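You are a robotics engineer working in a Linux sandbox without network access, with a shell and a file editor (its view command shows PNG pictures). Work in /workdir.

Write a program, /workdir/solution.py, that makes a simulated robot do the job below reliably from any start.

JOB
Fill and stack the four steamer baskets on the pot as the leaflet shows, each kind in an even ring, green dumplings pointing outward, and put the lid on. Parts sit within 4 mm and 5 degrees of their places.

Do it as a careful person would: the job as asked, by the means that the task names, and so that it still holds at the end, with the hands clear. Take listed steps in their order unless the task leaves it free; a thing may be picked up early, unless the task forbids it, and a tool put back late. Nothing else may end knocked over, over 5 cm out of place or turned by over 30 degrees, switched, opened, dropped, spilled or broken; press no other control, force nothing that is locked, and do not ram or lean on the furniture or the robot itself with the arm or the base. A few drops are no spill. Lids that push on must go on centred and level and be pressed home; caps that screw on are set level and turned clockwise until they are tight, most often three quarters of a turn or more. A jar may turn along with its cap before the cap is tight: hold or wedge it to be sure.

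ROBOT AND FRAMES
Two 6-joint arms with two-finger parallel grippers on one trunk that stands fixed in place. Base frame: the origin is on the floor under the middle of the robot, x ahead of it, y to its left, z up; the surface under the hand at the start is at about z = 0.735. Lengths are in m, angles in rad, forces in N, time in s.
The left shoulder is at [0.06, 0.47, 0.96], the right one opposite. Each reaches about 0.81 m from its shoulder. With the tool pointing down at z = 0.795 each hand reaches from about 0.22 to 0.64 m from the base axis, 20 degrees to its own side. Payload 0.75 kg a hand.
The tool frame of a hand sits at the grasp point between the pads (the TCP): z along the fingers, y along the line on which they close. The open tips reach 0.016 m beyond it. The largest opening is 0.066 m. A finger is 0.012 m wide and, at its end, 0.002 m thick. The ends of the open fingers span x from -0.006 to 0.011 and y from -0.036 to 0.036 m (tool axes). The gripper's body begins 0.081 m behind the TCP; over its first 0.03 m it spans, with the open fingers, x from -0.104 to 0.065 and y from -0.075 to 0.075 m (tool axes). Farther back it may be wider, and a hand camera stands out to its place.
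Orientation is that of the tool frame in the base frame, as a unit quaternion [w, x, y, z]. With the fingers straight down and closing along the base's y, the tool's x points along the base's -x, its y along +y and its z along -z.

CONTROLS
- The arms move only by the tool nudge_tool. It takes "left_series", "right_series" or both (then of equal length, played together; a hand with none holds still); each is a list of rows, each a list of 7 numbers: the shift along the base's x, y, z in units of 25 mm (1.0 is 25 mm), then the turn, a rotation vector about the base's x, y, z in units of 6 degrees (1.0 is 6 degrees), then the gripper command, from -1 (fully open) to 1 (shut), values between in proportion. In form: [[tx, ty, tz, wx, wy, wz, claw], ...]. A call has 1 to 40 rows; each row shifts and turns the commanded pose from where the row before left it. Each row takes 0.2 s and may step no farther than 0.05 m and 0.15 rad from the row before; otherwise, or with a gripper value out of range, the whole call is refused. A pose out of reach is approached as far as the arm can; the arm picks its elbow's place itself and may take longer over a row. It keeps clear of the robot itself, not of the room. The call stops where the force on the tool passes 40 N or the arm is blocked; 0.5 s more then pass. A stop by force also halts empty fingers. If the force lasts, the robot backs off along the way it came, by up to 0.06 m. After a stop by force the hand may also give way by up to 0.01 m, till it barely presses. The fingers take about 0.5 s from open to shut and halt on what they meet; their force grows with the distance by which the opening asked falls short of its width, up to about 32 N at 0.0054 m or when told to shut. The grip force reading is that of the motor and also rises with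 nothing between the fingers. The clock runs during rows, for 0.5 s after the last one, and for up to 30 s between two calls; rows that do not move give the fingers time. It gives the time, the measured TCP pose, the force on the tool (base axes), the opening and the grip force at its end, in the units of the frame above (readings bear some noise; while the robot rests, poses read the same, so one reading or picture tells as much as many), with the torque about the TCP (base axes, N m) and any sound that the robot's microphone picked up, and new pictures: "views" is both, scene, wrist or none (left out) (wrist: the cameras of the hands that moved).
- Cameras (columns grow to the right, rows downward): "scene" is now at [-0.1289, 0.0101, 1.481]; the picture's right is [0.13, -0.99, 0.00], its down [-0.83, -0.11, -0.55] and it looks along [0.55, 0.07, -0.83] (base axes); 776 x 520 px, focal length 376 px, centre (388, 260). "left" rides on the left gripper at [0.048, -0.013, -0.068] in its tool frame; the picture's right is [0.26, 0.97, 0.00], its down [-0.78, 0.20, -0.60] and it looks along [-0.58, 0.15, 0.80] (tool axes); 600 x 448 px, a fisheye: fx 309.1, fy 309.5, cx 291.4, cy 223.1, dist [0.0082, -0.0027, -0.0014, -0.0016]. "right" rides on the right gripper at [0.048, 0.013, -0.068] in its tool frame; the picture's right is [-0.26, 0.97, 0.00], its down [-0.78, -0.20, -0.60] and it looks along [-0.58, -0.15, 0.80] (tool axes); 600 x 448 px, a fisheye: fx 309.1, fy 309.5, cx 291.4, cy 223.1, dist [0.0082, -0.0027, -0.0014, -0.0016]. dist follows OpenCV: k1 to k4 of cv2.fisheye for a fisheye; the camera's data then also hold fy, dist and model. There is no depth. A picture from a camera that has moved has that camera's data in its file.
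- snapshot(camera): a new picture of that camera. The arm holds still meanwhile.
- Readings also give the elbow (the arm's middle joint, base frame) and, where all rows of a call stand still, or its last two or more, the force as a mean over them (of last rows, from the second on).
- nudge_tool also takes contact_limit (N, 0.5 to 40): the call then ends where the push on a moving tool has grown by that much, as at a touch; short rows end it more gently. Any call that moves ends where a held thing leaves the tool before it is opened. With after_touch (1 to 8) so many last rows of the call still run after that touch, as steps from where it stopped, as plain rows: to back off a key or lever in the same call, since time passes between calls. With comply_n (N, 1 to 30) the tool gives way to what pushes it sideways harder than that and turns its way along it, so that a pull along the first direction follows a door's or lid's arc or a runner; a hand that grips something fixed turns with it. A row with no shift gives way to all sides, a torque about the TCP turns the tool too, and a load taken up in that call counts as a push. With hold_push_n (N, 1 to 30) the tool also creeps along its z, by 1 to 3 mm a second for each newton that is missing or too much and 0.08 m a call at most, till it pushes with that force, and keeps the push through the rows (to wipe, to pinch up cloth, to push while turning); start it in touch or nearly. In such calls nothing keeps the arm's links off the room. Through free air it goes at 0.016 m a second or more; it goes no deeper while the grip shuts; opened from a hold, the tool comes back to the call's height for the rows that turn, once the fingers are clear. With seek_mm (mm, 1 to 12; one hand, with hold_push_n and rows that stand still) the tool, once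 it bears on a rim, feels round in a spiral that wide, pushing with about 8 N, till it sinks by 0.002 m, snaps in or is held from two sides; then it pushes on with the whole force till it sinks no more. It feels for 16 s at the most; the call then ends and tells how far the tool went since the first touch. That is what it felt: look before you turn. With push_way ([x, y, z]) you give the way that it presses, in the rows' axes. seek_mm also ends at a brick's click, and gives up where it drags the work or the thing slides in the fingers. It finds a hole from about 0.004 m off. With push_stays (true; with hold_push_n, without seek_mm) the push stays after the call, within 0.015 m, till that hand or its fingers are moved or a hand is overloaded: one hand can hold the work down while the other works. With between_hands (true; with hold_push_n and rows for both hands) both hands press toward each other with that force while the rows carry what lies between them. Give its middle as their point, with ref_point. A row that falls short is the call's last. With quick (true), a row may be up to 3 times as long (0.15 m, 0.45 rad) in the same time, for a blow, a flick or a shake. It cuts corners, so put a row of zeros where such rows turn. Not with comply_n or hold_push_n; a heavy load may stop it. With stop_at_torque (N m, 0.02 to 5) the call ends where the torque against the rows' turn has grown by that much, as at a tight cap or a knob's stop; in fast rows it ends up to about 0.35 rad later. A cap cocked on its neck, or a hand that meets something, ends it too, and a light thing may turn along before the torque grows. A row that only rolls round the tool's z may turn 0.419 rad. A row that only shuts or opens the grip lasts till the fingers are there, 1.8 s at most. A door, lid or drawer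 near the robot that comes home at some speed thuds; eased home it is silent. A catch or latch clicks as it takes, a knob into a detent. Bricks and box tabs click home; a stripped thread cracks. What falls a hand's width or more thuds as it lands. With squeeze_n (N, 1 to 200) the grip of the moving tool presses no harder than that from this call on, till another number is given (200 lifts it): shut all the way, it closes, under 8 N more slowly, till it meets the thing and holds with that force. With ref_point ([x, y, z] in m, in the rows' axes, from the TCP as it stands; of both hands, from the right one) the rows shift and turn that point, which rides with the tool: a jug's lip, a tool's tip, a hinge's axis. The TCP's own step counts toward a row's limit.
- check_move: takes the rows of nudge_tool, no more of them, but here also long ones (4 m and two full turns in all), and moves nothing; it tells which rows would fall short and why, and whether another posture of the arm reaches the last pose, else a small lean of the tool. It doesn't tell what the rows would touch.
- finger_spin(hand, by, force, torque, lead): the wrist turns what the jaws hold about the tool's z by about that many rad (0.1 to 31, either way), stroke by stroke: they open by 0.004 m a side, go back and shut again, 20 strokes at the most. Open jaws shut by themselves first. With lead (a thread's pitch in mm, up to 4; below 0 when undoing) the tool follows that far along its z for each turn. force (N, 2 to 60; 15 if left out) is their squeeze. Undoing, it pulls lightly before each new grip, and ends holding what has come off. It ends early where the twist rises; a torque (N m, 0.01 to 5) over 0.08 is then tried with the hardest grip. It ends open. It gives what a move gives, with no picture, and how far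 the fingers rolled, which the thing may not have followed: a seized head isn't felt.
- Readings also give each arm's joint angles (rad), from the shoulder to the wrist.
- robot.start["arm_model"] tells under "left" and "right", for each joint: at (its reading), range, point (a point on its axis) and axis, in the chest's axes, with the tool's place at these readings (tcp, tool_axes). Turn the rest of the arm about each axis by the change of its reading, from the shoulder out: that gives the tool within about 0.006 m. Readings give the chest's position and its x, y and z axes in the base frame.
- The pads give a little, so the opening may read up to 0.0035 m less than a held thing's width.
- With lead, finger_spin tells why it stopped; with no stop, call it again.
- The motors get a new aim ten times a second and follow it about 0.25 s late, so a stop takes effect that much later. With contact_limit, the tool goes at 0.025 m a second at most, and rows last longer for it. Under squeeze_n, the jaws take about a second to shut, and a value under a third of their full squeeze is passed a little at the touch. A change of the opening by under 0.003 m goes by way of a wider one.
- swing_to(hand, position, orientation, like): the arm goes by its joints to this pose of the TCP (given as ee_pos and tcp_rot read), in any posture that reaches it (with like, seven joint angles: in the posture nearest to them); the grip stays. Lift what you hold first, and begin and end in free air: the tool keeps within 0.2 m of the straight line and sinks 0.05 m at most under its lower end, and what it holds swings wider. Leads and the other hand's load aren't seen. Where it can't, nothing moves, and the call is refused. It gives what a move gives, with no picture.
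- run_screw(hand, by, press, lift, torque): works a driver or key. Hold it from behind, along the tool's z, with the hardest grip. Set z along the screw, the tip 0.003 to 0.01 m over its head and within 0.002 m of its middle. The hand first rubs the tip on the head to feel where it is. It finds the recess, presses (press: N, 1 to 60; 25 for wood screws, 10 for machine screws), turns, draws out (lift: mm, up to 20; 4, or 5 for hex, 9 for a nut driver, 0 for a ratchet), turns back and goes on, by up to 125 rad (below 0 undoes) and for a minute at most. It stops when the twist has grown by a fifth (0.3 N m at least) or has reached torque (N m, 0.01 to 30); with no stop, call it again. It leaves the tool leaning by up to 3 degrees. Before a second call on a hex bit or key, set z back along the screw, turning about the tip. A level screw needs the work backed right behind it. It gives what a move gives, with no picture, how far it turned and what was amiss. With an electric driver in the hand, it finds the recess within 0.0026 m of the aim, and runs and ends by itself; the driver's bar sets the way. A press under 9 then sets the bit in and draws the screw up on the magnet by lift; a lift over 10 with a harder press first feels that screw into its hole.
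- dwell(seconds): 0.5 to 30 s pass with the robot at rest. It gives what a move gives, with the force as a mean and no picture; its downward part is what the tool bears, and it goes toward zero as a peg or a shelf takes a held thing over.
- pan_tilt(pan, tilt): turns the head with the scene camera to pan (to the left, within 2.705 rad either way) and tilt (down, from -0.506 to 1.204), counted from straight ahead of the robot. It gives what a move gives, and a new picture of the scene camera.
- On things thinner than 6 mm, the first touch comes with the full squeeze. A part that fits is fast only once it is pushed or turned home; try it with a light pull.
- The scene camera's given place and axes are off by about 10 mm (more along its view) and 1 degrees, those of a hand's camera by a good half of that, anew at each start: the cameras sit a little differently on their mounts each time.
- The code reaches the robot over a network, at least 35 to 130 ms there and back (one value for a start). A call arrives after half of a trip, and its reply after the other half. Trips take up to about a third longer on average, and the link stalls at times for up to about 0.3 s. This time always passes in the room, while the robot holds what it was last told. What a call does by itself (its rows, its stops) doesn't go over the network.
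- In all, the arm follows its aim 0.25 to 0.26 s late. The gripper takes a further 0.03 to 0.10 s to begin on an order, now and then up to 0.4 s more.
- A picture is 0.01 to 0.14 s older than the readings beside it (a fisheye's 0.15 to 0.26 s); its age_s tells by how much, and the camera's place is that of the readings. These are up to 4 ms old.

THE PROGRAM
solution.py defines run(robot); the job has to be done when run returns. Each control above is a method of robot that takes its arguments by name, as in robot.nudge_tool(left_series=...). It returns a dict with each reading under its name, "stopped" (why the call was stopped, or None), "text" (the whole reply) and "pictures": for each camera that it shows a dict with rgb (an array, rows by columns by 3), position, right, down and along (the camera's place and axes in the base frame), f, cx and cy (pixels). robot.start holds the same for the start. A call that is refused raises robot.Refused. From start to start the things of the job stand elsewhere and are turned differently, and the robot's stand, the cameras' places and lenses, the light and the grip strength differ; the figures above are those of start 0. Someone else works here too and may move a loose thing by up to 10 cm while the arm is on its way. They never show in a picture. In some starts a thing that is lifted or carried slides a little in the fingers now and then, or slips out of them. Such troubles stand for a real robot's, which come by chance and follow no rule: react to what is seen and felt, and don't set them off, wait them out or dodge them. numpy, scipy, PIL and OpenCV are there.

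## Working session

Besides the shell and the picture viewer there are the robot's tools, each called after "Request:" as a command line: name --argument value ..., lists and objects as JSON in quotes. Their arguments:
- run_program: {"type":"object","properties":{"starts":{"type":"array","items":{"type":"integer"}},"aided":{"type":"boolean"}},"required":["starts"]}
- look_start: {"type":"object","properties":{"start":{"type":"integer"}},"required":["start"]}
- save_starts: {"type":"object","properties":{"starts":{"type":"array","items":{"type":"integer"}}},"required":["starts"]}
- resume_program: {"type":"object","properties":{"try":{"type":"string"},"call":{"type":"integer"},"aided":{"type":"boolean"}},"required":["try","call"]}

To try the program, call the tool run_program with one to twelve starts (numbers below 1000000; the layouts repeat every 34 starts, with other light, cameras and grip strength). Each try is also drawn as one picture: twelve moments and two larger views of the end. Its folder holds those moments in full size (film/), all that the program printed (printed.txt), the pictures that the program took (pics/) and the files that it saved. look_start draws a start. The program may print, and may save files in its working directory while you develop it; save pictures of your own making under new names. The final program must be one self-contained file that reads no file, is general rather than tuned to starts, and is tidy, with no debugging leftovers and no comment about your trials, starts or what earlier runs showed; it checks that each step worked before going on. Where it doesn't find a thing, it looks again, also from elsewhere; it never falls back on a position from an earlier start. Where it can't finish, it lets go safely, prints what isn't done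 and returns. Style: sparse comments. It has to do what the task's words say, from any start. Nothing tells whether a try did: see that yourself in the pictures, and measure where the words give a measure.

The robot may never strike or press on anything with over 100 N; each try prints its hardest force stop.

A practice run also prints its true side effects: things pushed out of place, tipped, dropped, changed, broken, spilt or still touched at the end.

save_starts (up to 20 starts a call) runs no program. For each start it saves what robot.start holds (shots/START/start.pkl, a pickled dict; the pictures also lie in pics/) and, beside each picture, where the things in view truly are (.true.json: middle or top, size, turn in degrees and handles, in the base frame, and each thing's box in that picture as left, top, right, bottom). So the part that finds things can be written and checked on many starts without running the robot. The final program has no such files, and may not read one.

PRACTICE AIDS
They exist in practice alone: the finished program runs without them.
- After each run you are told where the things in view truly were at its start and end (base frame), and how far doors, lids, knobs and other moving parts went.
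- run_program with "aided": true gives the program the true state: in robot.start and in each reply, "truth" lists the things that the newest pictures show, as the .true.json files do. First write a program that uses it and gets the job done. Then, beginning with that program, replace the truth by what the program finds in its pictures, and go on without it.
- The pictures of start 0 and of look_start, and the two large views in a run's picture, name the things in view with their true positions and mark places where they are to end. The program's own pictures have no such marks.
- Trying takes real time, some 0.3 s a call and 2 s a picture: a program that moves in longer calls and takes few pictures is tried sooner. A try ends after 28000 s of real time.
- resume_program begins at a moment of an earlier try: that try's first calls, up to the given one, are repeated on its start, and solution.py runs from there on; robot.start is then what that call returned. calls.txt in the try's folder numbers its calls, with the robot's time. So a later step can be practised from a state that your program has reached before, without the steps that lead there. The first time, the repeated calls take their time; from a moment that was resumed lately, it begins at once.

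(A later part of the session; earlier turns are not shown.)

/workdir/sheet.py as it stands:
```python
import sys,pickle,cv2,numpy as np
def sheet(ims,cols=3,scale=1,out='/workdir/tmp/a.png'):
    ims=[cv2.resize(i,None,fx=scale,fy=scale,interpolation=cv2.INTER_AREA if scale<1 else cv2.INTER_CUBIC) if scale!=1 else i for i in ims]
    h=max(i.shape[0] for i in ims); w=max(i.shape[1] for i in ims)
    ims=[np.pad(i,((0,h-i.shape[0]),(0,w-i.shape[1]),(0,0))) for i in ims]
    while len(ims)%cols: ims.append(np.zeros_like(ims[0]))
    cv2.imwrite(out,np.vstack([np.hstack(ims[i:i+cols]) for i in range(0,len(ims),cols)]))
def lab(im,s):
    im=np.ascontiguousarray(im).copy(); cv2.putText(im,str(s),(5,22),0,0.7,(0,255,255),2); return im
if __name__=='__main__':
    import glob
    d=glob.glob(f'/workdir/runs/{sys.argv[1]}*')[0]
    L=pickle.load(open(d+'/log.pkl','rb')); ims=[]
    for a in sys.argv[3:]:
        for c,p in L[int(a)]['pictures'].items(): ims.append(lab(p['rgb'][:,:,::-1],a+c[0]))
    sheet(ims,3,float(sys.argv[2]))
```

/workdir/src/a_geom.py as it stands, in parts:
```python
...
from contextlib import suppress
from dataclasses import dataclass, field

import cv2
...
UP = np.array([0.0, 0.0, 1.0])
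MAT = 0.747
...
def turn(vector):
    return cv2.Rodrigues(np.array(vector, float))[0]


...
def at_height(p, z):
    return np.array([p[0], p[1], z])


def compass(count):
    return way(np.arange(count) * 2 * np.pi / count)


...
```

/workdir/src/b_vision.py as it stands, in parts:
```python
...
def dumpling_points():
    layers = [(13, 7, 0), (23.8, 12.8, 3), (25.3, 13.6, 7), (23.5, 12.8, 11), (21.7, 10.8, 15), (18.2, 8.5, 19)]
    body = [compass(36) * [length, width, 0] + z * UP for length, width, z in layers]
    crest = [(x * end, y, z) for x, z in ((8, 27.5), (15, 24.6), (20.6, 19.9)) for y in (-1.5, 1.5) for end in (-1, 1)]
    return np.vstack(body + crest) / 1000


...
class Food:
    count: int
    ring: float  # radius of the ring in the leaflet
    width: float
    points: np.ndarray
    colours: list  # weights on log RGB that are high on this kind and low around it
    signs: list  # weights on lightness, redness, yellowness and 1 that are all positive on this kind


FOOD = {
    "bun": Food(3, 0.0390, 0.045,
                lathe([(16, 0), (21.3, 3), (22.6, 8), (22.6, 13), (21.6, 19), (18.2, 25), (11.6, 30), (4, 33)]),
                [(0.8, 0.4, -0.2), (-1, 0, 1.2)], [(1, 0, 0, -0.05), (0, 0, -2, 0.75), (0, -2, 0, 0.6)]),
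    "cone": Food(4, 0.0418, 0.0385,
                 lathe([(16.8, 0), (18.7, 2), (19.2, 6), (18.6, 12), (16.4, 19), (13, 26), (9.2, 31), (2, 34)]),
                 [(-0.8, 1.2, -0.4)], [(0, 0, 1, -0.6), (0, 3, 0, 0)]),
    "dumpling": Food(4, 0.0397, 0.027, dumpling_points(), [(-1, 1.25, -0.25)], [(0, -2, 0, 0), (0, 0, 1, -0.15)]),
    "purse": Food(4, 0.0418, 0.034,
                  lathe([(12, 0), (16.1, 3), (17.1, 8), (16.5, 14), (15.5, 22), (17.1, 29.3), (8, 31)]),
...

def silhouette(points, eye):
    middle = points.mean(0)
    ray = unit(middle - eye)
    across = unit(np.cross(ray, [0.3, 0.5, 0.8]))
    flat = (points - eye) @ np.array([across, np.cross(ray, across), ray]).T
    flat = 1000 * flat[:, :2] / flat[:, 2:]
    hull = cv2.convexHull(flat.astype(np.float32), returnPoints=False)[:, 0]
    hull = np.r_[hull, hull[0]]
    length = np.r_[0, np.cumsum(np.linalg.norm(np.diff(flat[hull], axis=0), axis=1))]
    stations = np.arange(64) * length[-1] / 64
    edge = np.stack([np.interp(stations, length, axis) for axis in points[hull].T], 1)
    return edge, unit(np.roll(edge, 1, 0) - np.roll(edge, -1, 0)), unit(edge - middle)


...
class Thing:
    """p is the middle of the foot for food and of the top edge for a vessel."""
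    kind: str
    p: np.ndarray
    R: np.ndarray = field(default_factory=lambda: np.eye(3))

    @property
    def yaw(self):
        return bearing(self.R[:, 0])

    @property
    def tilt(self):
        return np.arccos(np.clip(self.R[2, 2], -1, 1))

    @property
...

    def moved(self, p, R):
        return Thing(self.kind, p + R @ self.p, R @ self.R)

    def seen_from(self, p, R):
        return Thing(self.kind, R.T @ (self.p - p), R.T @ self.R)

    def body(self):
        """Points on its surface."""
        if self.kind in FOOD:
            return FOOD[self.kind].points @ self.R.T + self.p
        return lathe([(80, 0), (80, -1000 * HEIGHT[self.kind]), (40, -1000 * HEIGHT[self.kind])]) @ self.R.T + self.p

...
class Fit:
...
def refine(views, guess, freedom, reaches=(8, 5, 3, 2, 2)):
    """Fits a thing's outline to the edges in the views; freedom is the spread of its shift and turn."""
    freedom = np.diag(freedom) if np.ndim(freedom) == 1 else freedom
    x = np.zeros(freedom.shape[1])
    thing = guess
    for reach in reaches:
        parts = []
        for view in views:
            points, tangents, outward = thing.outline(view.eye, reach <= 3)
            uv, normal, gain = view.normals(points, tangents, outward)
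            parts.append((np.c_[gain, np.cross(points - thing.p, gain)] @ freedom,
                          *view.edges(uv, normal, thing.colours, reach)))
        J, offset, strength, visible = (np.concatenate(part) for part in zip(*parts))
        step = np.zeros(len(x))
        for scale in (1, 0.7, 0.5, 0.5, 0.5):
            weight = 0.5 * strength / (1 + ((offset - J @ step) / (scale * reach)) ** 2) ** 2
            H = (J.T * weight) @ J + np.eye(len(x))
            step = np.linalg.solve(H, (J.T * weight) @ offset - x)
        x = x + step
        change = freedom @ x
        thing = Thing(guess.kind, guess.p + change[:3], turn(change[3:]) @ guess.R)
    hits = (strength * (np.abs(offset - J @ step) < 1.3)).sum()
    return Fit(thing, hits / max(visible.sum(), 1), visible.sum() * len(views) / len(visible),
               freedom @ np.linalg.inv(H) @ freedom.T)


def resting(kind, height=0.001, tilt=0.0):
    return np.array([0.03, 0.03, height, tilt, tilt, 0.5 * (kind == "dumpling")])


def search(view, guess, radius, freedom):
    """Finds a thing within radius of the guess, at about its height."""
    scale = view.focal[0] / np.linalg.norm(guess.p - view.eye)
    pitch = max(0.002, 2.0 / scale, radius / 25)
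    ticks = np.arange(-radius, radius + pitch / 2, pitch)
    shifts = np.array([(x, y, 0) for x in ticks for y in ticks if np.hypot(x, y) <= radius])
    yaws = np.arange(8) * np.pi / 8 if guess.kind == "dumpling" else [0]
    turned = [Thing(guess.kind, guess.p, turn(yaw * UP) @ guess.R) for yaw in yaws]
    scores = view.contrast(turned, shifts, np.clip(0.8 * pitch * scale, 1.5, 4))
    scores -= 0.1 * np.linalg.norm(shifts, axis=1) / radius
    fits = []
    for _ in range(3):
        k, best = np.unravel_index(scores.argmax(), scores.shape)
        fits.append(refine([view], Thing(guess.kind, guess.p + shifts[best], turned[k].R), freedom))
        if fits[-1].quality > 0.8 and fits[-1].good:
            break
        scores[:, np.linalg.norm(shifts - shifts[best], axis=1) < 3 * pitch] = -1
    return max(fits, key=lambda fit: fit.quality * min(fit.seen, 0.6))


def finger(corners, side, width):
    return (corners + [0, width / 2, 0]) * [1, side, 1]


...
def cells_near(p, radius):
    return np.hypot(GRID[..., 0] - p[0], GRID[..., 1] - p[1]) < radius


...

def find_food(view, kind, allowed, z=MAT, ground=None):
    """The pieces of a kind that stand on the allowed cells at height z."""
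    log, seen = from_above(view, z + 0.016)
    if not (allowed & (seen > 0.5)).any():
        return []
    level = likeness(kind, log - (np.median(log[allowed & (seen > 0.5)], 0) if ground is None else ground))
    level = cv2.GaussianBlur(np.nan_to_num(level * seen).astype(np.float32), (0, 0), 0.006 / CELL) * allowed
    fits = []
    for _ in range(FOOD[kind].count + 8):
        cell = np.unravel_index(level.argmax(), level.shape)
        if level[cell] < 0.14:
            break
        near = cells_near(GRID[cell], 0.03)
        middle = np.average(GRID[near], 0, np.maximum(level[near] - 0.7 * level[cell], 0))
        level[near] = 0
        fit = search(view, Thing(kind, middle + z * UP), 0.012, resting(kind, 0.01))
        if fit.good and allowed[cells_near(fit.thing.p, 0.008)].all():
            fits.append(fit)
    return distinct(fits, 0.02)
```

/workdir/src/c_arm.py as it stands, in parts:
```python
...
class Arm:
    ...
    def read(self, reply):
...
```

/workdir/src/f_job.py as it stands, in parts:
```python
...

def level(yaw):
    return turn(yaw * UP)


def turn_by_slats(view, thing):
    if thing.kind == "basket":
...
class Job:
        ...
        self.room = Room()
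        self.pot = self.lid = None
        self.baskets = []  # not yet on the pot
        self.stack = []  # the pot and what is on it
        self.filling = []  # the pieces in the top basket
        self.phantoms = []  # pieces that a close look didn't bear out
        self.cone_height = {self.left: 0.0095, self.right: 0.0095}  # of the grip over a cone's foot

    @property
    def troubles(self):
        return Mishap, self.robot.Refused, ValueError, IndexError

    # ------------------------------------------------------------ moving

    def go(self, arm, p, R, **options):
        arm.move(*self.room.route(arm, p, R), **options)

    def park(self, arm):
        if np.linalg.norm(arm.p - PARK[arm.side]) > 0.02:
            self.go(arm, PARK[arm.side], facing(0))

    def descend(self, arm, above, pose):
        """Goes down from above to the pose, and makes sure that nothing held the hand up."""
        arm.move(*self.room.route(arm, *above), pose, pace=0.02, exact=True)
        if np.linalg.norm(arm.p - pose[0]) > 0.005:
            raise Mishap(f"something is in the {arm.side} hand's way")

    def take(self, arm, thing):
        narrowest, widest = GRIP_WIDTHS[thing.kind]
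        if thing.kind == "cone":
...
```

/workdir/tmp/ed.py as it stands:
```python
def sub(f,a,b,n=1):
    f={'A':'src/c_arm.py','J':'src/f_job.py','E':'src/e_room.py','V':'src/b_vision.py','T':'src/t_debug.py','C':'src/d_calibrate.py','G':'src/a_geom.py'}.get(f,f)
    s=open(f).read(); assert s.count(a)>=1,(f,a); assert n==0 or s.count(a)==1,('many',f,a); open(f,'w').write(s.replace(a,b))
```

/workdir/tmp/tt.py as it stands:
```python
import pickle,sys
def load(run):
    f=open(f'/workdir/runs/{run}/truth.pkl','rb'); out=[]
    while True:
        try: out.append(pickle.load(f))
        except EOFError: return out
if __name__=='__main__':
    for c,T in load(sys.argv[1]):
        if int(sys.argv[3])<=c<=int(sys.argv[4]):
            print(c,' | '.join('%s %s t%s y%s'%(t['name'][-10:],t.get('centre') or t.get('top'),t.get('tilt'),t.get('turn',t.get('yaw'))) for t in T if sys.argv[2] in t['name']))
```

```bash
cd /workdir; for d in runs/0[34]*_start*; do n=$(grep -c 'left the tool' $d/printed.txt 2>/dev/null); [ "$n" != "0" ] && [ -n "$n" ] && { echo "== $d $n"; grep -E '^ *[0-9]+ c[0-9]+ +(take |!! .*left the tool)' $d/trace.txt | grep -B1 '!!' | grep -v '^--' | cut -c1-110; }; done 2>/dev/null | head -120; nproc; cat dev.py | head -60
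```

```text
== runs/034_start27 2
  1184 c791   take l dumpling(343.2 3.0 747.0 y75.2 t0.0)
  1190 c794   !! stopped in row 4 (left hand): the held thing left the tool; the commanded pose is now the mea
  1378 c899   take r dumpling(479.6 -25.9 747.3 y25.2 t0.0)
  1383 c902   !! stopped in row 5 (right hand): the held thing left the tool; the commanded pose is now the me
== runs/034_start29 2
  1050 c734     take l basket(626.3 523.7 803.6 y8.9 t0.3)
  1054 c738   !! stopped in row 1 (left hand): the held thing left the tool; the commanded pose is now the mea
  1290 c877   take r dumpling(528.3 -49.9 747.2 y90.1 t0.0)
  1297 c880   !! stopped in row 6 (right hand): the held thing left the tool; the commanded pose is now the me
== runs/043_start10 2
   248 c138   take l bun(349.9 4.7 747.0 y-165.0 t0.0)
   255 c141   !! stopped in row 3 (left hand): the held thing left the tool; the commanded pose is now the mea
   376 c209   take r bun(294.9 -259.2 747.3 y45.0 t0.0)
   383 c212   !! stopped in row 3 (right hand): the held thing left the tool; the commanded pose is now the me
== runs/043_start22 1
   422 c237     take l basket(552.1 200.3 802.7 y20.3 t0.2)
   427 c241   !! stopped in row 1 (left hand): the held thing left the tool; the commanded pose is now the mea
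== runs/043_start26 9
  1714 c1076   take l dumpling(352.3 5.1 746.7 y-43.8 t0.0)
  1720 c1079   !! stopped in row 3 (left hand): the held thing left the tool; the commanded pose is now the me
  1779 c1115   take r dumpling(502.5 -100.0 747.0 y7.9 t0.0)
  1785 c1118   !! stopped in row 5 (right hand): the held thing left the tool; the commanded pose is now the m
  1899 c1178   take l dumpling(353.1 5.3 746.7 y-44.1 t0.0)
  1905 c1181   !! stopped in row 4 (left hand): the held thing left the tool; the commanded pose is now the me
  1958 c1209   take r dumpling(618.0 -187.5 747.2 y93.7 t0.0)
  1968 c1214   !! stopped in row 12 (right hand): the held thing left the tool; the commanded pose is now the 
  2029 c1245   take l dumpling(356.1 -1.5 747.0 y-50.0 t0.0)
  2035 c1248   !! stopped in row 4 (left hand): the held thing left the tool; the commanded pose is now the me
  2057 c1259   take l dumpling(351.7 4.7 753.7 y-54.8 t4.7)
  2062 c1261   !! stopped in row 7 (left hand): the held thing left the tool; the commanded pose is now the me
  2087 c1275   take l dumpling(353.3 -3.9 747.1 y-40.2 t0.0)
  2092 c1278   !! stopped in row 4 (left hand): the held thing left the tool; the commanded pose is now the me
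  2116 c1290   take l dumpling(341.5 5.6 753.6 y-51.7 t0.0)
  2122 c1293   !! stopped in row 1 (left hand): the held thing left the tool; the commanded pose is now the me
== runs/043_start32 1
  1568 c1048   take r dumpling(432.8 -19.8 746.9 y137.2 t0.0)
  1574 c1051   !! stopped in row 5 (right hand): the held thing left the tool; the commanded pose is now the m
== runs/043_start5 1
   321 c178   take l bun(350.2 -25.9 747.1 y45.0 t0.0)
   331 c183   !! stopped in row 11 (left hand): the held thing left the tool; the commanded pose is now the me
2
import pickle,sys,types,glob,time
import numpy as np, cv2
from sheet import sheet,lab
np.set_printoptions(precision=4, suppress=True, linewidth=200)
_src=''.join(open(f).read() for f in sorted(glob.glob('/workdir/src/[a-s]_*.py')))
S=types.ModuleType('S'); sys.modules['S']=S; exec(compile(_src,'S','exec'),S.__dict__)
globals().update({k:v for k,v in S.__dict__.items() if not k.startswith('__')})
STARTS=(0,4,9,16,20,24,27)
def load(s,run='010'):
    D=pickle.load(open(f'/workdir/runs/{run}_start{s}/log.pkl','rb')); r=types.SimpleNamespace(start=D['start'])
    return {a:S.Arm(r,a) for a in ('left','right')},[l for l in D['log'] if 'pic' in l]
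def show(v,things=(),scale=1,pts=(),mask=True,gamma=0.7):
    im=(255*(v.rgb[:,:,::-1]/255.)**gamma).astype(np.uint8)
    if mask: im[v.hidden>0.5,0]=120
    im=cv2.resize(im,None,fx=scale,fy=scale,interpolation=cv2.INTER_CUBIC)
    for i,P in enumerate([v.project(t.outline(v.eye,True)[0]) for t in things]+list(pts)):
        c=[(255,0,255),(255,255,0),(0,0,255),(0,255,0)][i%4]
        for p in P:
            if np.all(np.abs(p)<3000): cv2.circle(im,(int(round(((p[0]+.5)*scale-.5)*4)),int(round(((p[1]+.5)*scale-.5)*4))),3,c,-1,cv2.LINE_AA,2)
    return im
NAME={'frozen white bun':'bun','frozen yellow corn cone':'cone','frozen green dumpling':'dumpling','frozen pink rice purse':'purse','bamboo steamer basket':'basket','steamer pot':'pot'}
def truths(L):
    out=[]
    for l in L:
        for t in l.get('truth') or []:
            k=NAME.get(t['name'],'lid' if 'lid' in t['name'] else t['name']); c=t.get('centre') or t.get('top')
            p=np.array([c[0],c[1],t['foot_top_z'][0 if k in S.FOOD else 1]])
            if not any(u.kind==k and S.apart(u.p,p)<0.005 for u in out): out.append(S.Thing(k,p,S.turn(np.radians(t.get('yaw',0))*S.UP))); out[-1].raw=t
    return out
def calibrated(s,run='010',verbose=False):
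    A,P=load(s,run); H=S.Head(None); pic=P[0]['pic']
    shots=[S.Shot(H,pic,(np.array(pic['position']),S.camera_axes(pic)))]+[S.Shot(A[l['side']],l['pic'],l['q'],l['width']) for l in P[1:]]
    for a,arm in A.items(): arm.eye,arm.eye_axes,_=S.locate_eye([x.picture for x in shots if x.source is arm],arm.eye,arm.eye_axes,0.066)
    v=H.view(shots[0]); G=S.GRID
    al=(G[...,0]>0.25)&(G[...,0]<0.72)&(G[...,1]>-0.45)&(G[...,1]<0.05)
    al=S.find_field(v,S.find_vessels([v],'lid')[:1][0],S.find_vessels([v],'pot')[0]).cells&(G[...,1]<0.1)
    def detect(v): return S.find_vessels([v],'basket')[:4]+S.find_vessels([v],'lid')[:1]+[f for k in ('cone','dumpling','purse') for f in S.find_food(v,k,al)]
    marks=detect(v); n=S.calibrate([x for x,l in zip(shots,P) if l['tag'] in('scene','cal')],marks,detect)
    if verbose: print(s,len(marks),list(n.values()),end=' ')
    return A,H,shots,marks,P
```

```bash
cd /workdir; python3 tmp/tt.py 043_start26 dumpling 950 1290 | cut -c1-260 | uniq -f1 | awk 'NR%1==0' | grep -E 't[1-9][0-9]' | head -30; python3 - <<'E'
import sys
sys.path.insert(0,'tmp')
from tt import load
L=load('043_start26'); print([t for t in L[-1][1] if 'dumpl' in t['name']][-1])
E
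grep -n "missed the cone" -B140 runs/043_start16/trace.txt | grep -E "sq |take|missed" | head -40;  grep -n "missed the cone" -B140 runs/043_start22/trace.txt | grep -E "sq |take|missed" | head -40
```

```text
1137 n dumpling [0.489, -0.109, 0.762] t12 y18.0 | n dumpling [0.369, 0.175, 0.937] t0 y86.0 | n dumpling [0.491, -0.284, 0.761] t0 y93.0 | n dumpling [0.611, -0.188, 0.761] t0 y-85.0
1138 n dumpling [0.491, -0.105, 0.813] t12 y18.0 | n dumpling [0.369, 0.175, 0.937] t0 y86.0 | n dumpling [0.491, -0.284, 0.761] t0 y93.0 | n dumpling [0.611, -0.188, 0.761] t0 y-85.0
1139 n dumpling [0.492, -0.105, 0.813] t12 y18.0 | n dumpling [0.369, 0.175, 0.937] t0 y86.0 | n dumpling [0.491, -0.284, 0.761] t0 y93.0 | n dumpling [0.611, -0.188, 0.761] t0 y-85.0
1140 n dumpling [0.346, -0.002, 0.809] t12 y34.0 | n dumpling [0.369, 0.175, 0.937] t0 y86.0 | n dumpling [0.491, -0.284, 0.761] t0 y93.0 | n dumpling [0.611, -0.188, 0.761] t0 y-85.0
1141 n dumpling [0.346, -0.002, 0.771] t13 y34.0 | n dumpling [0.369, 0.175, 0.937] t0 y86.0 | n dumpling [0.491, -0.284, 0.761] t0 y93.0 | n dumpling [0.611, -0.188, 0.761] t0 y-85.0
1214 n dumpling [0.331, 0.215, 0.937] t0 y-3.0 | n dumpling [0.369, 0.175, 0.937] t0 y86.0 | n dumpling [0.41, 0.212, 0.937] t0 y-3.0 | n dumpling [0.45, -0.124, 0.756] t118 y-65.0
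1227 n dumpling [0.331, 0.215, 0.937] t0 y-3.0 | n dumpling [0.369, 0.175, 0.937] t0 y86.0 | n dumpling [0.41, 0.212, 0.937] t0 y-3.0 | n dumpling [0.448, -0.124, 0.756] t118 y-68.0
1228 n dumpling [0.331, 0.215, 0.937] t0 y-3.0 | n dumpling [0.369, 0.175, 0.937] t0 y86.0 | n dumpling [0.41, 0.212, 0.937] t0 y-3.0 | n dumpling [0.451, -0.124, 0.77] t118 y-67.0
1229 n dumpling [0.331, 0.215, 0.937] t0 y-3.0 | n dumpling [0.369, 0.175, 0.937] t0 y86.0 | n dumpling [0.41, 0.212, 0.937] t0 y-3.0 | n dumpling [0.451, -0.122, 0.817] t119 y-68.0
1231 n dumpling [0.331, 0.215, 0.937] t0 y-3.0 | n dumpling [0.369, 0.175, 0.937] t0 y86.0 | n dumpling [0.41, 0.212, 0.937] t0 y-3.0 | n dumpling [0.341, -0.005, 0.807] t118 y-65.0
1232 n dumpling [0.331, 0.215, 0.937] t0 y-3.0 | n dumpling [0.369, 0.175, 0.937] t0 y86.0 | n dumpling [0.41, 0.212, 0.937] t0 y-3.0 | n dumpling [0.345, -0.002, 0.761] t119 y-65.0
1233 n dumpling [0.331, 0.215, 0.937] t0 y-3.0 | n dumpling [0.369, 0.175, 0.937] t0 y86.0 | n dumpling [0.41, 0.212, 0.937] t0 y-3.0 | n dumpling [0.345, -0.001, 0.756] t118 y-65.0
1246 n dumpling [0.331, 0.215, 0.937] t0 y-3.0 | n dumpling [0.369, 0.175, 0.937] t0 y86.0 | n dumpling [0.41, 0.212, 0.937] t0 y-3.0 | n dumpling [0.345, -0.003, 0.756] t121 y-60.0
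1247 n dumpling [0.331, 0.215, 0.937] t0 y-3.0 | n dumpling [0.369, 0.175, 0.937] t0 y86.0 | n dumpling [0.41, 0.212, 0.937] t0 y-3.0 | n dumpling [0.344, -0.001, 0.756] t118 y-53.0
1248 n dumpling [0.331, 0.215, 0.937] t0 y-3.0 | n dumpling [0.369, 0.175, 0.937] t0 y86.0 | n dumpling [0.41, 0.212, 0.937] t0 y-3.0 | n dumpling [0.344, 0.0, 0.756] t118 y-53.0
1260 n dumpling [0.331, 0.215, 0.937] t0 y-3.0 | n dumpling [0.369, 0.175, 0.937] t0 y86.0 | n dumpling [0.41, 0.212, 0.937] t0 y-3.0 | n dumpling [0.343, -0.001, 0.756] t119 y-54.0
1261 n dumpling [0.331, 0.215, 0.937] t0 y-3.0 | n dumpling [0.369, 0.175, 0.937] t0 y86.0 | n dumpling [0.41, 0.212, 0.937] t0 y-3.0 | n dumpling [0.341, -0.002, 0.756] t118 y-58.0
1276 n dumpling [0.331, 0.215, 0.937] t0 y-3.0 | n dumpling [0.369, 0.175, 0.937] t0 y86.0 | n dumpling [0.41, 0.212, 0.937] t0 y-3.0 | n dumpling [0.341, -0.006, 0.756] t122 y-51.0
1277 n dumpling [0.331, 0.215, 0.937] t0 y-3.0 | n dumpling [0.369, 0.175, 0.937] t0 y86.0 | n dumpling [0.41, 0.212, 0.937] t0 y-3.0 | n dumpling [0.339, -0.003, 0.756] t121 y-44.0
1278 n dumpling [0.331, 0.215, 0.937] t0 y-3.0 | n dumpling [0.369, 0.175, 0.937] t0 y86.0 | n dumpling [0.41, 0.212, 0.937] t0 y-3.0 | n dumpling [0.338, -0.001, 0.756] t118 y-44.0
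{'name': 'frozen green dumpling', 'centre': [0.335, -0.004, 0.756], 'size': [0.05, 0.027, 0.028], 'yaw': -50.0, 'tilt': 118, 'foot_top_z': [0.734, 0.777]}
334-   477 c274   take r cone(402.9 -153.9 747.2 y60.0 t0.0)
335-   497 c290     sq ask 38.83 w 38.4 f 0.1 z 767.9
336-   512 c301     sq ask 38.55 w 38.2 f 0.0 z 766.6
337-   529 c312     sq ask 38.27 w 37.8 f 0.1 z 766.1
338-   561 c333     sq ask 37.93 w 37.6 f 0.2 z 766.1
339-   586 c350     sq ask 37.81 w 37.6 f 0.4 z 766.4
340-   588 c352     sq ask 37.81 w 37.6 f 0.6 z 766.5
341-   618 c371     sq ask 37.67 w 37.4 f 0.6 z 767.0
342-   620 c373     sq ask 37.67 w 37.4 f 0.5 z 766.9
343-   633 c382     sq ask 37.47 w 37.4 f 1.3 z 767.0
344-   635 c384     sq ask 37.47 w 37.4 f 1.1 z 767.0
348-   639 c387   sq ask 37.47 w 37.4 f 1.1 z 822.5
359-   662 c400   take l cone(350.0 -8.6 746.9 y-150.0 t0.0)
360-   671 c407     sq ask 38.81 w 38.8 f 0.8 z 766.8
361-   672 c409     sq ask 38.81 w 38.8 f 0.9 z 766.8
365-   677 c412   sq ask 38.81 w 38.8 f 0.7 z 823.7
387-   705 c427   take r cone(418.7 -215.7 747.2 y45.0 t0.0)
388-   713 c434     sq ask 38.87 w 38.6 f 0.0 z 767.8
389-   725 c443     sq ask 38.73 w 38.4 f 0.1 z 768.2
390-   743 c457     sq ask 38.41 w 38.0 f 0.1 z 766.9
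391-   759 c467     sq ask 38.01 w 37.8 f 0.5 z 766.1
392-   761 c469     sq ask 38.01 w 37.8 f 0.5 z 766.1
393-   777 c480     sq ask 37.73 w 37.6 f 0.9 z 766.1
394-   779 c482     sq ask 37.73 w 37.6 f 0.6 z 766.1
398-   783 c485   sq ask 37.73 w 37.6 f 1.2 z 824.3
409-   804 c496   take l cone(351.8 -7.5 747.1 y75.0 t0.0)
410-   816 c505     sq ask 38.89 w 38.8 f 1.2 z 766.0
411-   818 c507     sq ask 38.89 w 38.8 f 0.8 z 766.0
415-   822 c510   sq ask 38.89 w 38.8 f 0.9 z 822.2
437-   850 c524   take r cone(418.8 -295.5 747.3 y30.0 t0.0)
438-   858 c531     sq ask 39.01 w 38.6 f 0.0 z 766.4
439-   865 c537     sq ask 38.69 w 38.4 f 0.2 z 766.6
440-   881 c549     sq ask 38.49 w 38.2 f 0.6 z 767.1
441-   883 c551     sq ask 38.49 w 38.2 f 0.4 z 767.1
442-   897 c561     sq ask 38.27 w 38.2 f 1.1 z 767.4
443-   898 c563     sq ask 38.27 w 38.2 f 0.8 z 767.4
447-   902 c566   sq ask 38.27 w 38.2 f 0.7 z 823.0
458-   925 c577   take l cone(347.8 -10.1 747.0 y165.0 t0.0)
459-   935 c585     sq ask 38.87 w 38.8 f 0.3 z 765.9
460-   985 c617     sq ask 38.67 w 38.6 f 0.5 z 764.8
366-   587 c353     sq ask 38.37 w 38.2 f 0.9 z 767.1
370-   591 c356   sq ask 38.37 w 38.2 f 0.9 z 823.9
381-   611 c365   take l cone(340.1 -11.8 746.4 y30.0 t0.0)
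382-   664 c408     sq ask 38.95 w 38.6 f 0.1 z 764.9
383-   677 c417     sq ask 38.73 w 38.6 f 0.2 z 764.7
384-   692 c428     sq ask 38.37 w 38.2 f 0.5 z 765.4
385-   693 c430     sq ask 38.37 w 38.2 f 0.5 z 765.4
386-   708 c442     sq ask 38.23 w 38.2 f 0.8 z 765.0
387-   710 c444     sq ask 38.23 w 38.2 f 0.6 z 765.1
388-   878 c570     sq ask 38.05 w 37.8 f 0.7 z 765.3
389-   880 c572     sq ask 38.05 w 37.8 f 0.6 z 765.2
390-   891 c581     sq ask 37.85 w 37.8 f 0.9 z 765.5
391-   893 c583     sq ask 37.85 w 37.8 f 1.1 z 765.6
395-   898 c586   sq ask 37.85 w 37.8 f 1.6 z 822.0
417-   921 c602   take r cone(414.5 -217.8 747.3 y30.0 t0.0)
418-   944 c620     sq ask 38.95 w 38.6 f 0.3 z 767.0
419-   965 c636     sq ask 38.85 w 38.6 f 0.4 z 766.9
420-   967 c638     sq ask 38.85 w 38.6 f 0.7 z 766.9
421-  1019 c675     sq ask 38.67 w 38.6 f 1.0 z 767.5
422-  1021 c677     sq ask 38.67 w 38.6 f 0.9 z 767.5
426-  1026 c680   sq ask 38.67 w 38.6 f 0.9 z 824.6
437-  1045 c689   take l cone(343.9 -8.8 746.5 y75.0 t0.0)
438-  1060 c702     sq ask 38.85 w 38.6 f 0.0 z 764.8
439-  1075 c714     sq ask 38.49 w 38.2 f 0.1 z 764.7
440-  1085 c722     sq ask 38.17 w 37.8 f 0.2 z 764.7
441-  1106 c738     sq ask 38.03 w 37.8 f 0.8 z 765.5
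442-  1107 c740     sq ask 38.03 w 37.8 f 0.8 z 765.5
446-  1112 c743   sq ask 38.03 w 37.8 f 0.7 z 822.2
452-  1119 c746   sq ask 38.03 w 37.4 f 0.0 z 961.8
472-  1147 c765   take r cone(339.6 91.6 747.9 y45.0 t0.0)
473-  1162 c777     sq ask 38.95 w 38.6 f 0.7 z 768.2
474-  1164 c779     sq ask 38.95 w 38.6 f 0.5 z 768.2
475-  1181 c793     sq ask 38.85 w 38.6 f 0.8 z 769.8
476-  1183 c795     sq ask 38.85 w 38.6 f 0.4 z 769.6
477-  1216 c817     sq ask 38.73 w 38.6 f 0.6 z 769.7
478-  1217 c819     sq ask 38.73 w 38.6 f 0.4 z 769.6
479-  1232 c831     sq ask 38.43 w 38.2 f 0.8 z 769.6
480-  1234 c833     sq ask 38.43 w 38.2 f 0.8 z 769.5
484-  1238 c836   sq ask 38.43 w 38.6 f 1.4 z 824.2
495-  1259 c845   take l cone(342.7 -10.5 746.6 y-75.0 t0.0)
```

```bash
cd /workdir; sed -n 458,466p runs/043_start16/trace.txt | cut -c1-150; awk 'NR>=625 && NR<=650' runs/043_start16/calls.txt | cut -c1-220; grep -B8 "missed the cone" runs/043_start22/trace.txt | cut -c1-120 | head -14; sed -n '/def check_load/,/def grasp_plan/p' src/f_job.py; python3 - <<'E'
import glob,re,numpy as np
Q={}
for f in glob.glob('/workdir/runs/043*/trace.txt'):
    L=open(f).read().split('\n')
    for i,l in enumerate(L):
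        m=re.search(r'fit v\d+ (bun|cone|dumpling|purse) q([\d.]+)',l)
        if m and ' pick ' in L[i-2]: Q.setdefault(m[1],[]).append(float(m[2]))
for k,v in Q.items(): print(k,len(v),np.percentile(v,[0,5,10,25,50]))
E
cat tmp/ed.py
```

```text
   925 c577   take l cone(347.8 -10.1 747.0 y165.0 t0.0)
   935 c585     sq ask 38.87 w 38.8 f 0.3 z 765.9
   985 c617     sq ask 38.67 w 38.6 f 0.5 z 764.8
   986 c619     sq ask 38.67 w 38.6 f 0.4 z 765.0
  1334 c856     EXC Mishap('the left hand missed the cone')
  1334 c856   EXC Mishap('the left hand missed the cone')
  1334 c856 recover 
  1337 c858   mv l n1 to 349.6 -7.9 814.6 err[-1.0 -1.9 -0.3] rot0.9 F[1 -2 -3] w48.5 q4,5,6[0.0 1.3 -2.4] calls1 
  1347 c861   mv l n3 to 330.0 510.0 1100.0 err[2.2 -1.1 7.6] rot0.7 F[-5 -0 -3] w48.5 q4,5,6[0.0 1.7 -0.2] calls2 
625 996.0 s nudge_tool
626 997.4 s nudge_tool
627 999.3 s nudge_tool
628 1000.3 s nudge_tool
629 1001.5 s nudge_tool
630 1002.5 s nudge_tool
631 1004.1 s nudge_tool
632 1005.1 s nudge_tool
633 1006.1 s nudge_tool
634 1007.1 s nudge_tool
635 1008.1 s nudge_tool
636 1010.2 s nudge_tool
637 1012.4 s nudge_tool
638 1013.6 s nudge_tool
639 1014.6 s nudge_tool
640 1016.0 s nudge_tool
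641 1017.6 s nudge_tool
642 1019.2 s nudge_tool
643 1021.3 s nudge_tool
644 1022.9 s nudge_tool
645 1024.5 s nudge_tool
646 1026.7 s nudge_tool
647 1027.8 s nudge_tool
648 1029.1 s nudge_tool
649 1030.1 s nudge_tool
650 1032.2 s nudge_tool
  1314 c889     sq ask 38.51 w 38.2 f 0.6 z 765.8
  1316 c891     sq ask 38.51 w 38.2 f 0.7 z 765.8
  1339 c908     sq ask 38.37 w 38.2 f 0.7 z 765.9
  1340 c910     sq ask 38.37 w 38.2 f 0.6 z 765.9
  1569 c1089     sq ask 38.25 w 38.2 f 0.6 z 767.2
  1571 c1091     sq ask 38.25 w 38.2 f 0.6 z 767.6
  1600 c1114     sq ask 38.03 w 37.8 f 0.8 z 764.4
  1602 c1116     sq ask 38.03 w 37.8 f 0.4 z 764.4
  1675 c1169     EXC Mishap('the left hand missed the cone')
  1675 c1169   EXC Mishap('the left hand missed the cone')
    def check_load(self, arm):
        """Makes sure that the thing is still in the hand."""
        if not arm.holds() or arm.mean_squeeze() < LIGHT_HOLD and not self.check_hold(arm, arm.view()):
            arm.slipped = True
            raise Mishap(f"the {arm.held.kind} has left the {arm.side} hand")

    # ------------------------------------------------------------ food

    def grasp_plan(self, arm, piece, anyhow=False):
bun 72 [0.07   0.4685 0.866  0.97   0.98  ]
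cone 85 [0.88  0.962 0.984 1.    1.   ]
dumpling 90 [0.41   0.6865 0.95   0.98   1.    ]
purse 76 [0.7   0.78  0.805 0.84  0.87 ]
def sub(f,a,b,n=1):
    f={'A':'src/c_arm.py','J':'src/f_job.py','E':'src/e_room.py','V':'src/b_vision.py','T':'src/t_debug.py','C':'src/d_calibrate.py','G':'src/a_geom.py'}.get(f,f)
    s=open(f).read(); assert s.count(a)>=1,(f,a); assert n==0 or s.count(a)==1,('many',f,a); open(f,'w').write(s.replace(a,b))
```

```bash
cd /workdir; cp -r src src_bak_1510; cat > tmp/p1.py <<'E'
import sys; sys.path.insert(0,'tmp')
from ed import sub
sub('G','from dataclasses import dataclass, field\n','from dataclasses import dataclass, field, replace\nfrom functools import lru_cache\n')
sub('G','''def compass(count):''','''def level(yaw):
    return turn(yaw * UP)


def compass(count):''')
sub('J','''def level(yaw):
    return turn(yaw * UP)


''','')
sub('V','''    width: float
    points: np.ndarray
''','''    width: float
    waist: float  # height of its widest part
    falls: list  # tilts at which it lies when it has toppled
    points: np.ndarray
''')
sub('V','Food(3, 0.0390, 0.045,','Food(3, 0.0390, 0.045, 0.011, [2.5],')
sub('V','Food(4, 0.0418, 0.0385,','Food(4, 0.0418, 0.0385, 0.008, [1.95],')
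sub('V','Food(4, 0.0397, 0.027, dumpling_points(), [(-1, 1.25, -0.25)], [(0, -2, 0, 0), (0, 0, 1, -0.15)]),','Food(4, 0.0397, 0.027, 0.009, [2.06], dumpling_points(),\n                     [(-1, 1.25, -0.25)], [(0, -2, 0, 0), (0, 0, 1, -0.15)]),')
sub('V','Food(4, 0.0418, 0.034,','Food(4, 0.0418, 0.034, 0.012, [np.pi / 2, np.pi],')
sub('V','''def silhouette(points, eye):''','''@lru_cache
def lying(kind, tilt):
    """The points of a piece that has toppled toward its x, with its waist over the origin, and the waist's height."""
    points = (FOOD[kind].points - FOOD[kind].waist * UP) @ (turn([0, tilt, 0]) @ level(np.pi / 2)).T
    return points - points[:, 2].min() * UP, -points[:, 2].min()


def silhouette(points, eye):''')
sub('V','''    R: np.ndarray = field(default_factory=lambda: np.eye(3))
''','''    R: np.ndarray = field(default_factory=lambda: np.eye(3))
    fallen: float = 0.0  # how far a piece has toppled, beyond R
''')
sub('V','''    def moved(self, p, R):
        return Thing(self.kind, p + R @ self.p, R @ self.R)

    def seen_from(self, p, R):
        return Thing(self.kind, R.T @ (self.p - p), R.T @ self.R)
''','''    @property
    def round(self):
        return self.kind != "dumpling" and not 0 < self.fallen < np.pi

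    def moved(self, p, R):
        return replace(self, p=p + R @ self.p, R=R @ self.R)

    def seen_from(self, p, R):
        return replace(self, p=R.T @ (self.p - p), R=R.T @ self.R)

    def resting(self, height=0.001, tilt=0.0):
        """Its freedom to shift and turn on what bears it."""
        return np.array([0.03, 0.03, height, tilt, tilt, 0.5 * (not self.round)])
''')
sub('V','''        if self.kind in FOOD:
            return FOOD[self.kind].points @ self.R.T + self.p
''','''        if self.kind in FOOD:
            return (lying(self.kind, self.fallen)[0] if self.fallen else FOOD[self.kind].points) @ self.R.T + self.p
''')
sub('V','thing = Thing(guess.kind, guess.p + change[:3], turn(change[3:]) @ guess.R)','thing = replace(guess, p=guess.p + change[:3], R=turn(change[3:]) @ guess.R)')
sub('V','''def resting(kind, height=0.001, tilt=0.0):
    return np.array([0.03, 0.03, height, tilt, tilt, 0.5 * (kind == "dumpling")])


''','')
sub('V','''    yaws = np.arange(8) * np.pi / 8 if guess.kind == "dumpling" else [0]
    turned = [Thing(guess.kind, guess.p, turn(yaw * UP) @ guess.R) for yaw in yaws]
''','''    yaws = np.arange(1 if guess.round else 16 if guess.fallen else 8) * np.pi / 8
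    turned = [replace(guess, R=level(yaw) @ guess.R) for yaw in yaws]
''')
sub('V','refine([view], Thing(guess.kind, guess.p + shifts[best], turned[k].R), freedom)','refine([view], replace(turned[k], p=guess.p + shifts[best]), freedom)')
sub('V','''def finger(corners, side, width):''','''def posture(views, piece, z):
    """The best fit of a piece about here to views from several sides, standing or toppled on a support at height z."""
    def judged(guess):
        thing = refine(views, guess, guess.resting(), (10, 7, 5, 3, 2)).thing
        fits = [refine([view], thing, [0.001, 0.001, 0.0005, 0, 0, 0], (3, 2)) for view in views]
        seen = [fit.seen + 0.01 for fit in fits]
        return Fit(thing, np.average([fit.quality for fit in fits], 0, seen), np.mean(seen), None)

    fits = []
    for fallen in [0] + FOOD[piece.kind].falls:
        guess = Thing(piece.kind, at_height(piece.p, z), fallen=fallen)
        fit = max((judged(search(view, guess, 0.018, guess.resting()).thing) for view in views), key=lambda f: f.quality)
        fits.append(fit)
        if not fit.thing.round:
            fits += [judged(replace(fit.thing, R=level(yaw) @ fit.thing.R)) for yaw in np.arange(1, 10) * np.pi / 5]
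    return max(fits, key=lambda fit: fit.quality - 0.04 * bool(fit.thing.fallen))


def finger(corners, side, width):''')
sub('V','''        fit = search(view, Thing(kind, middle + z * UP), 0.012, resting(kind, 0.01))
        if fit.good and allowed[cells_near(fit.thing.p, 0.008)].all():
            fits.append(fit)
''','''        for fallen in [0] + FOOD[kind].falls[:1] * toppled:
            guess = Thing(kind, middle + z * UP, fallen=fallen)
            fit = search(view, guess, 0.012, guess.resting(0.003 if fallen else 0.01))
            if fit.good and allowed[cells_near(fit.thing.p, 0.008)].all():
                fits.append(fit)
                break
''')
sub('V','''def find_food(view, kind, allowed, z=MAT, ground=None):
    """The pieces of a kind that stand on the allowed cells at height z."""''','''def find_food(view, kind, allowed, z=MAT, ground=None, toppled=False):
    """The pieces of a kind on the allowed cells at height z."""''')
import re
for f in ('src/b_vision.py','src/d_calibrate.py','src/f_job.py'):
    for i,l in enumerate(open(f)):
        if re.search(r'(?<![.\w])resting\(',l): print(f,i+1,l.rstrip())
E
python3 tmp/p1.py; grep -n "level" src/b_vision.py src/d_calibrate.py; grep -n "Thing(" src/d_calibrate.py src/f_job.py
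```

```text
src/b_vision.py 115     def resting(self, height=0.001, tilt=0.0):
src/b_vision.py 406             fit = max(refine([view], guess, resting(kind, 0.008, 0.04), (3, 2, 2)),
src/b_vision.py 407                       refine([view], guess, resting(kind, 0.012, 0.12), (8, 6, 4, 3, 2, 2)), key=lambda f: f.quality)
src/d_calibrate.py 14     fit = refine([view], guess, resting(guess.kind, 0.02, 0.03 * (guess.kind in CIRCLES)), (5, 3, 2, 2))
src/f_job.py 168         self.pot, self.lid = (refine([view], thing, resting(thing.kind)).thing for thing in
src/f_job.py 173             fitted = refine(views, basket, resting("basket", 0.01, 0.1)).thing
src/f_job.py 196             piece.p = refine([views[0]], Thing(piece.kind, at_height(piece.p, MAT), piece.R), resting(piece.kind)).thing.p
src/f_job.py 224         tight = resting(thing.kind, 0.0007) if thing.kind in FOOD else resting(thing.kind, 0.003, 0.03)
src/f_job.py 229             loose = refine([view], fit.thing, resting(thing.kind, 0.008, 0.12))
src/f_job.py 457             floor, tight, fits = basket.p[2] - FLOOR, resting(kind, 0.0007), []
src/f_job.py 487         fit = refine([view], basket, resting("basket", 0.002, 0.01))
src/f_job.py 551             fit = refine([arm.view()], vessel, resting(vessel.kind, 0.002, 0.01), (12, 8, 5, 3, 2))
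src/f_job.py 600         fit = refine([view], host, resting(host.kind), (3, 2, 2))
src/b_vision.py:67:    points = (FOOD[kind].points - FOOD[kind].waist * UP) @ (turn([0, tilt, 0]) @ level(np.pi / 2)).T
src/b_vision.py:270:    turned = [replace(guess, R=level(yaw) @ guess.R) for yaw in yaws]
src/b_vision.py:297:            fits += [judged(replace(fit.thing, R=level(yaw) @ fit.thing.R)) for yaw in np.arange(1, 10) * np.pi / 5]
src/b_vision.py:361:    """For each cell, how well a level vessel with its top edge at z fits there."""
src/b_vision.py:502:    level = likeness(kind, log - (np.median(log[allowed & (seen > 0.5)], 0) if ground is None else ground))
src/b_vision.py:503:    level = cv2.GaussianBlur(np.nan_to_num(level * seen).astype(np.float32), (0, 0), 0.006 / CELL) * allowed
src/b_vision.py:506:        cell = np.unravel_index(level.argmax(), level.shape)
src/b_vision.py:507:        if level[cell] < 0.14:
src/b_vision.py:510:        middle = np.average(GRID[near], 0, np.maximum(level[near] - 0.7 * level[cell], 0))
src/b_vision.py:511:        level[near] = 0
src/d_calibrate.py:27:    level = np.array([MAT + HEIGHT.get(mark.kind, 0) for mark in marks])
src/d_calibrate.py:41:                     (places[:, 2] - level) / give, (places - before).ravel() / 0.1]
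src/d_calibrate.py:46:        give = 0.003 if scale > 10 else np.hypot(0.0004, 0.8 * (x[ends[-1] + 2::3] - level))
src/f_job.py:196:            piece.p = refine([views[0]], Thing(piece.kind, at_height(piece.p, MAT), piece.R), resting(piece.kind)).thing.p
src/f_job.py:390:                yaws = [yaw for yaw in yaws if self.grasp_plan(self.left, Thing("dumpling", spot, level(yaw)))] or yaws
src/f_job.py:442:        return [Thing(kind, self.stack[-1].p - FLOOR * UP + food.ring * way(angle), level(angle)) for angle in angles]
src/f_job.py:461:                    guess = Thing(kind, at_height(piece.p, floor), level(piece.yaw))
src/f_job.py:550:            before = Thing(vessel.kind, vessel.p, vessel.R)
```

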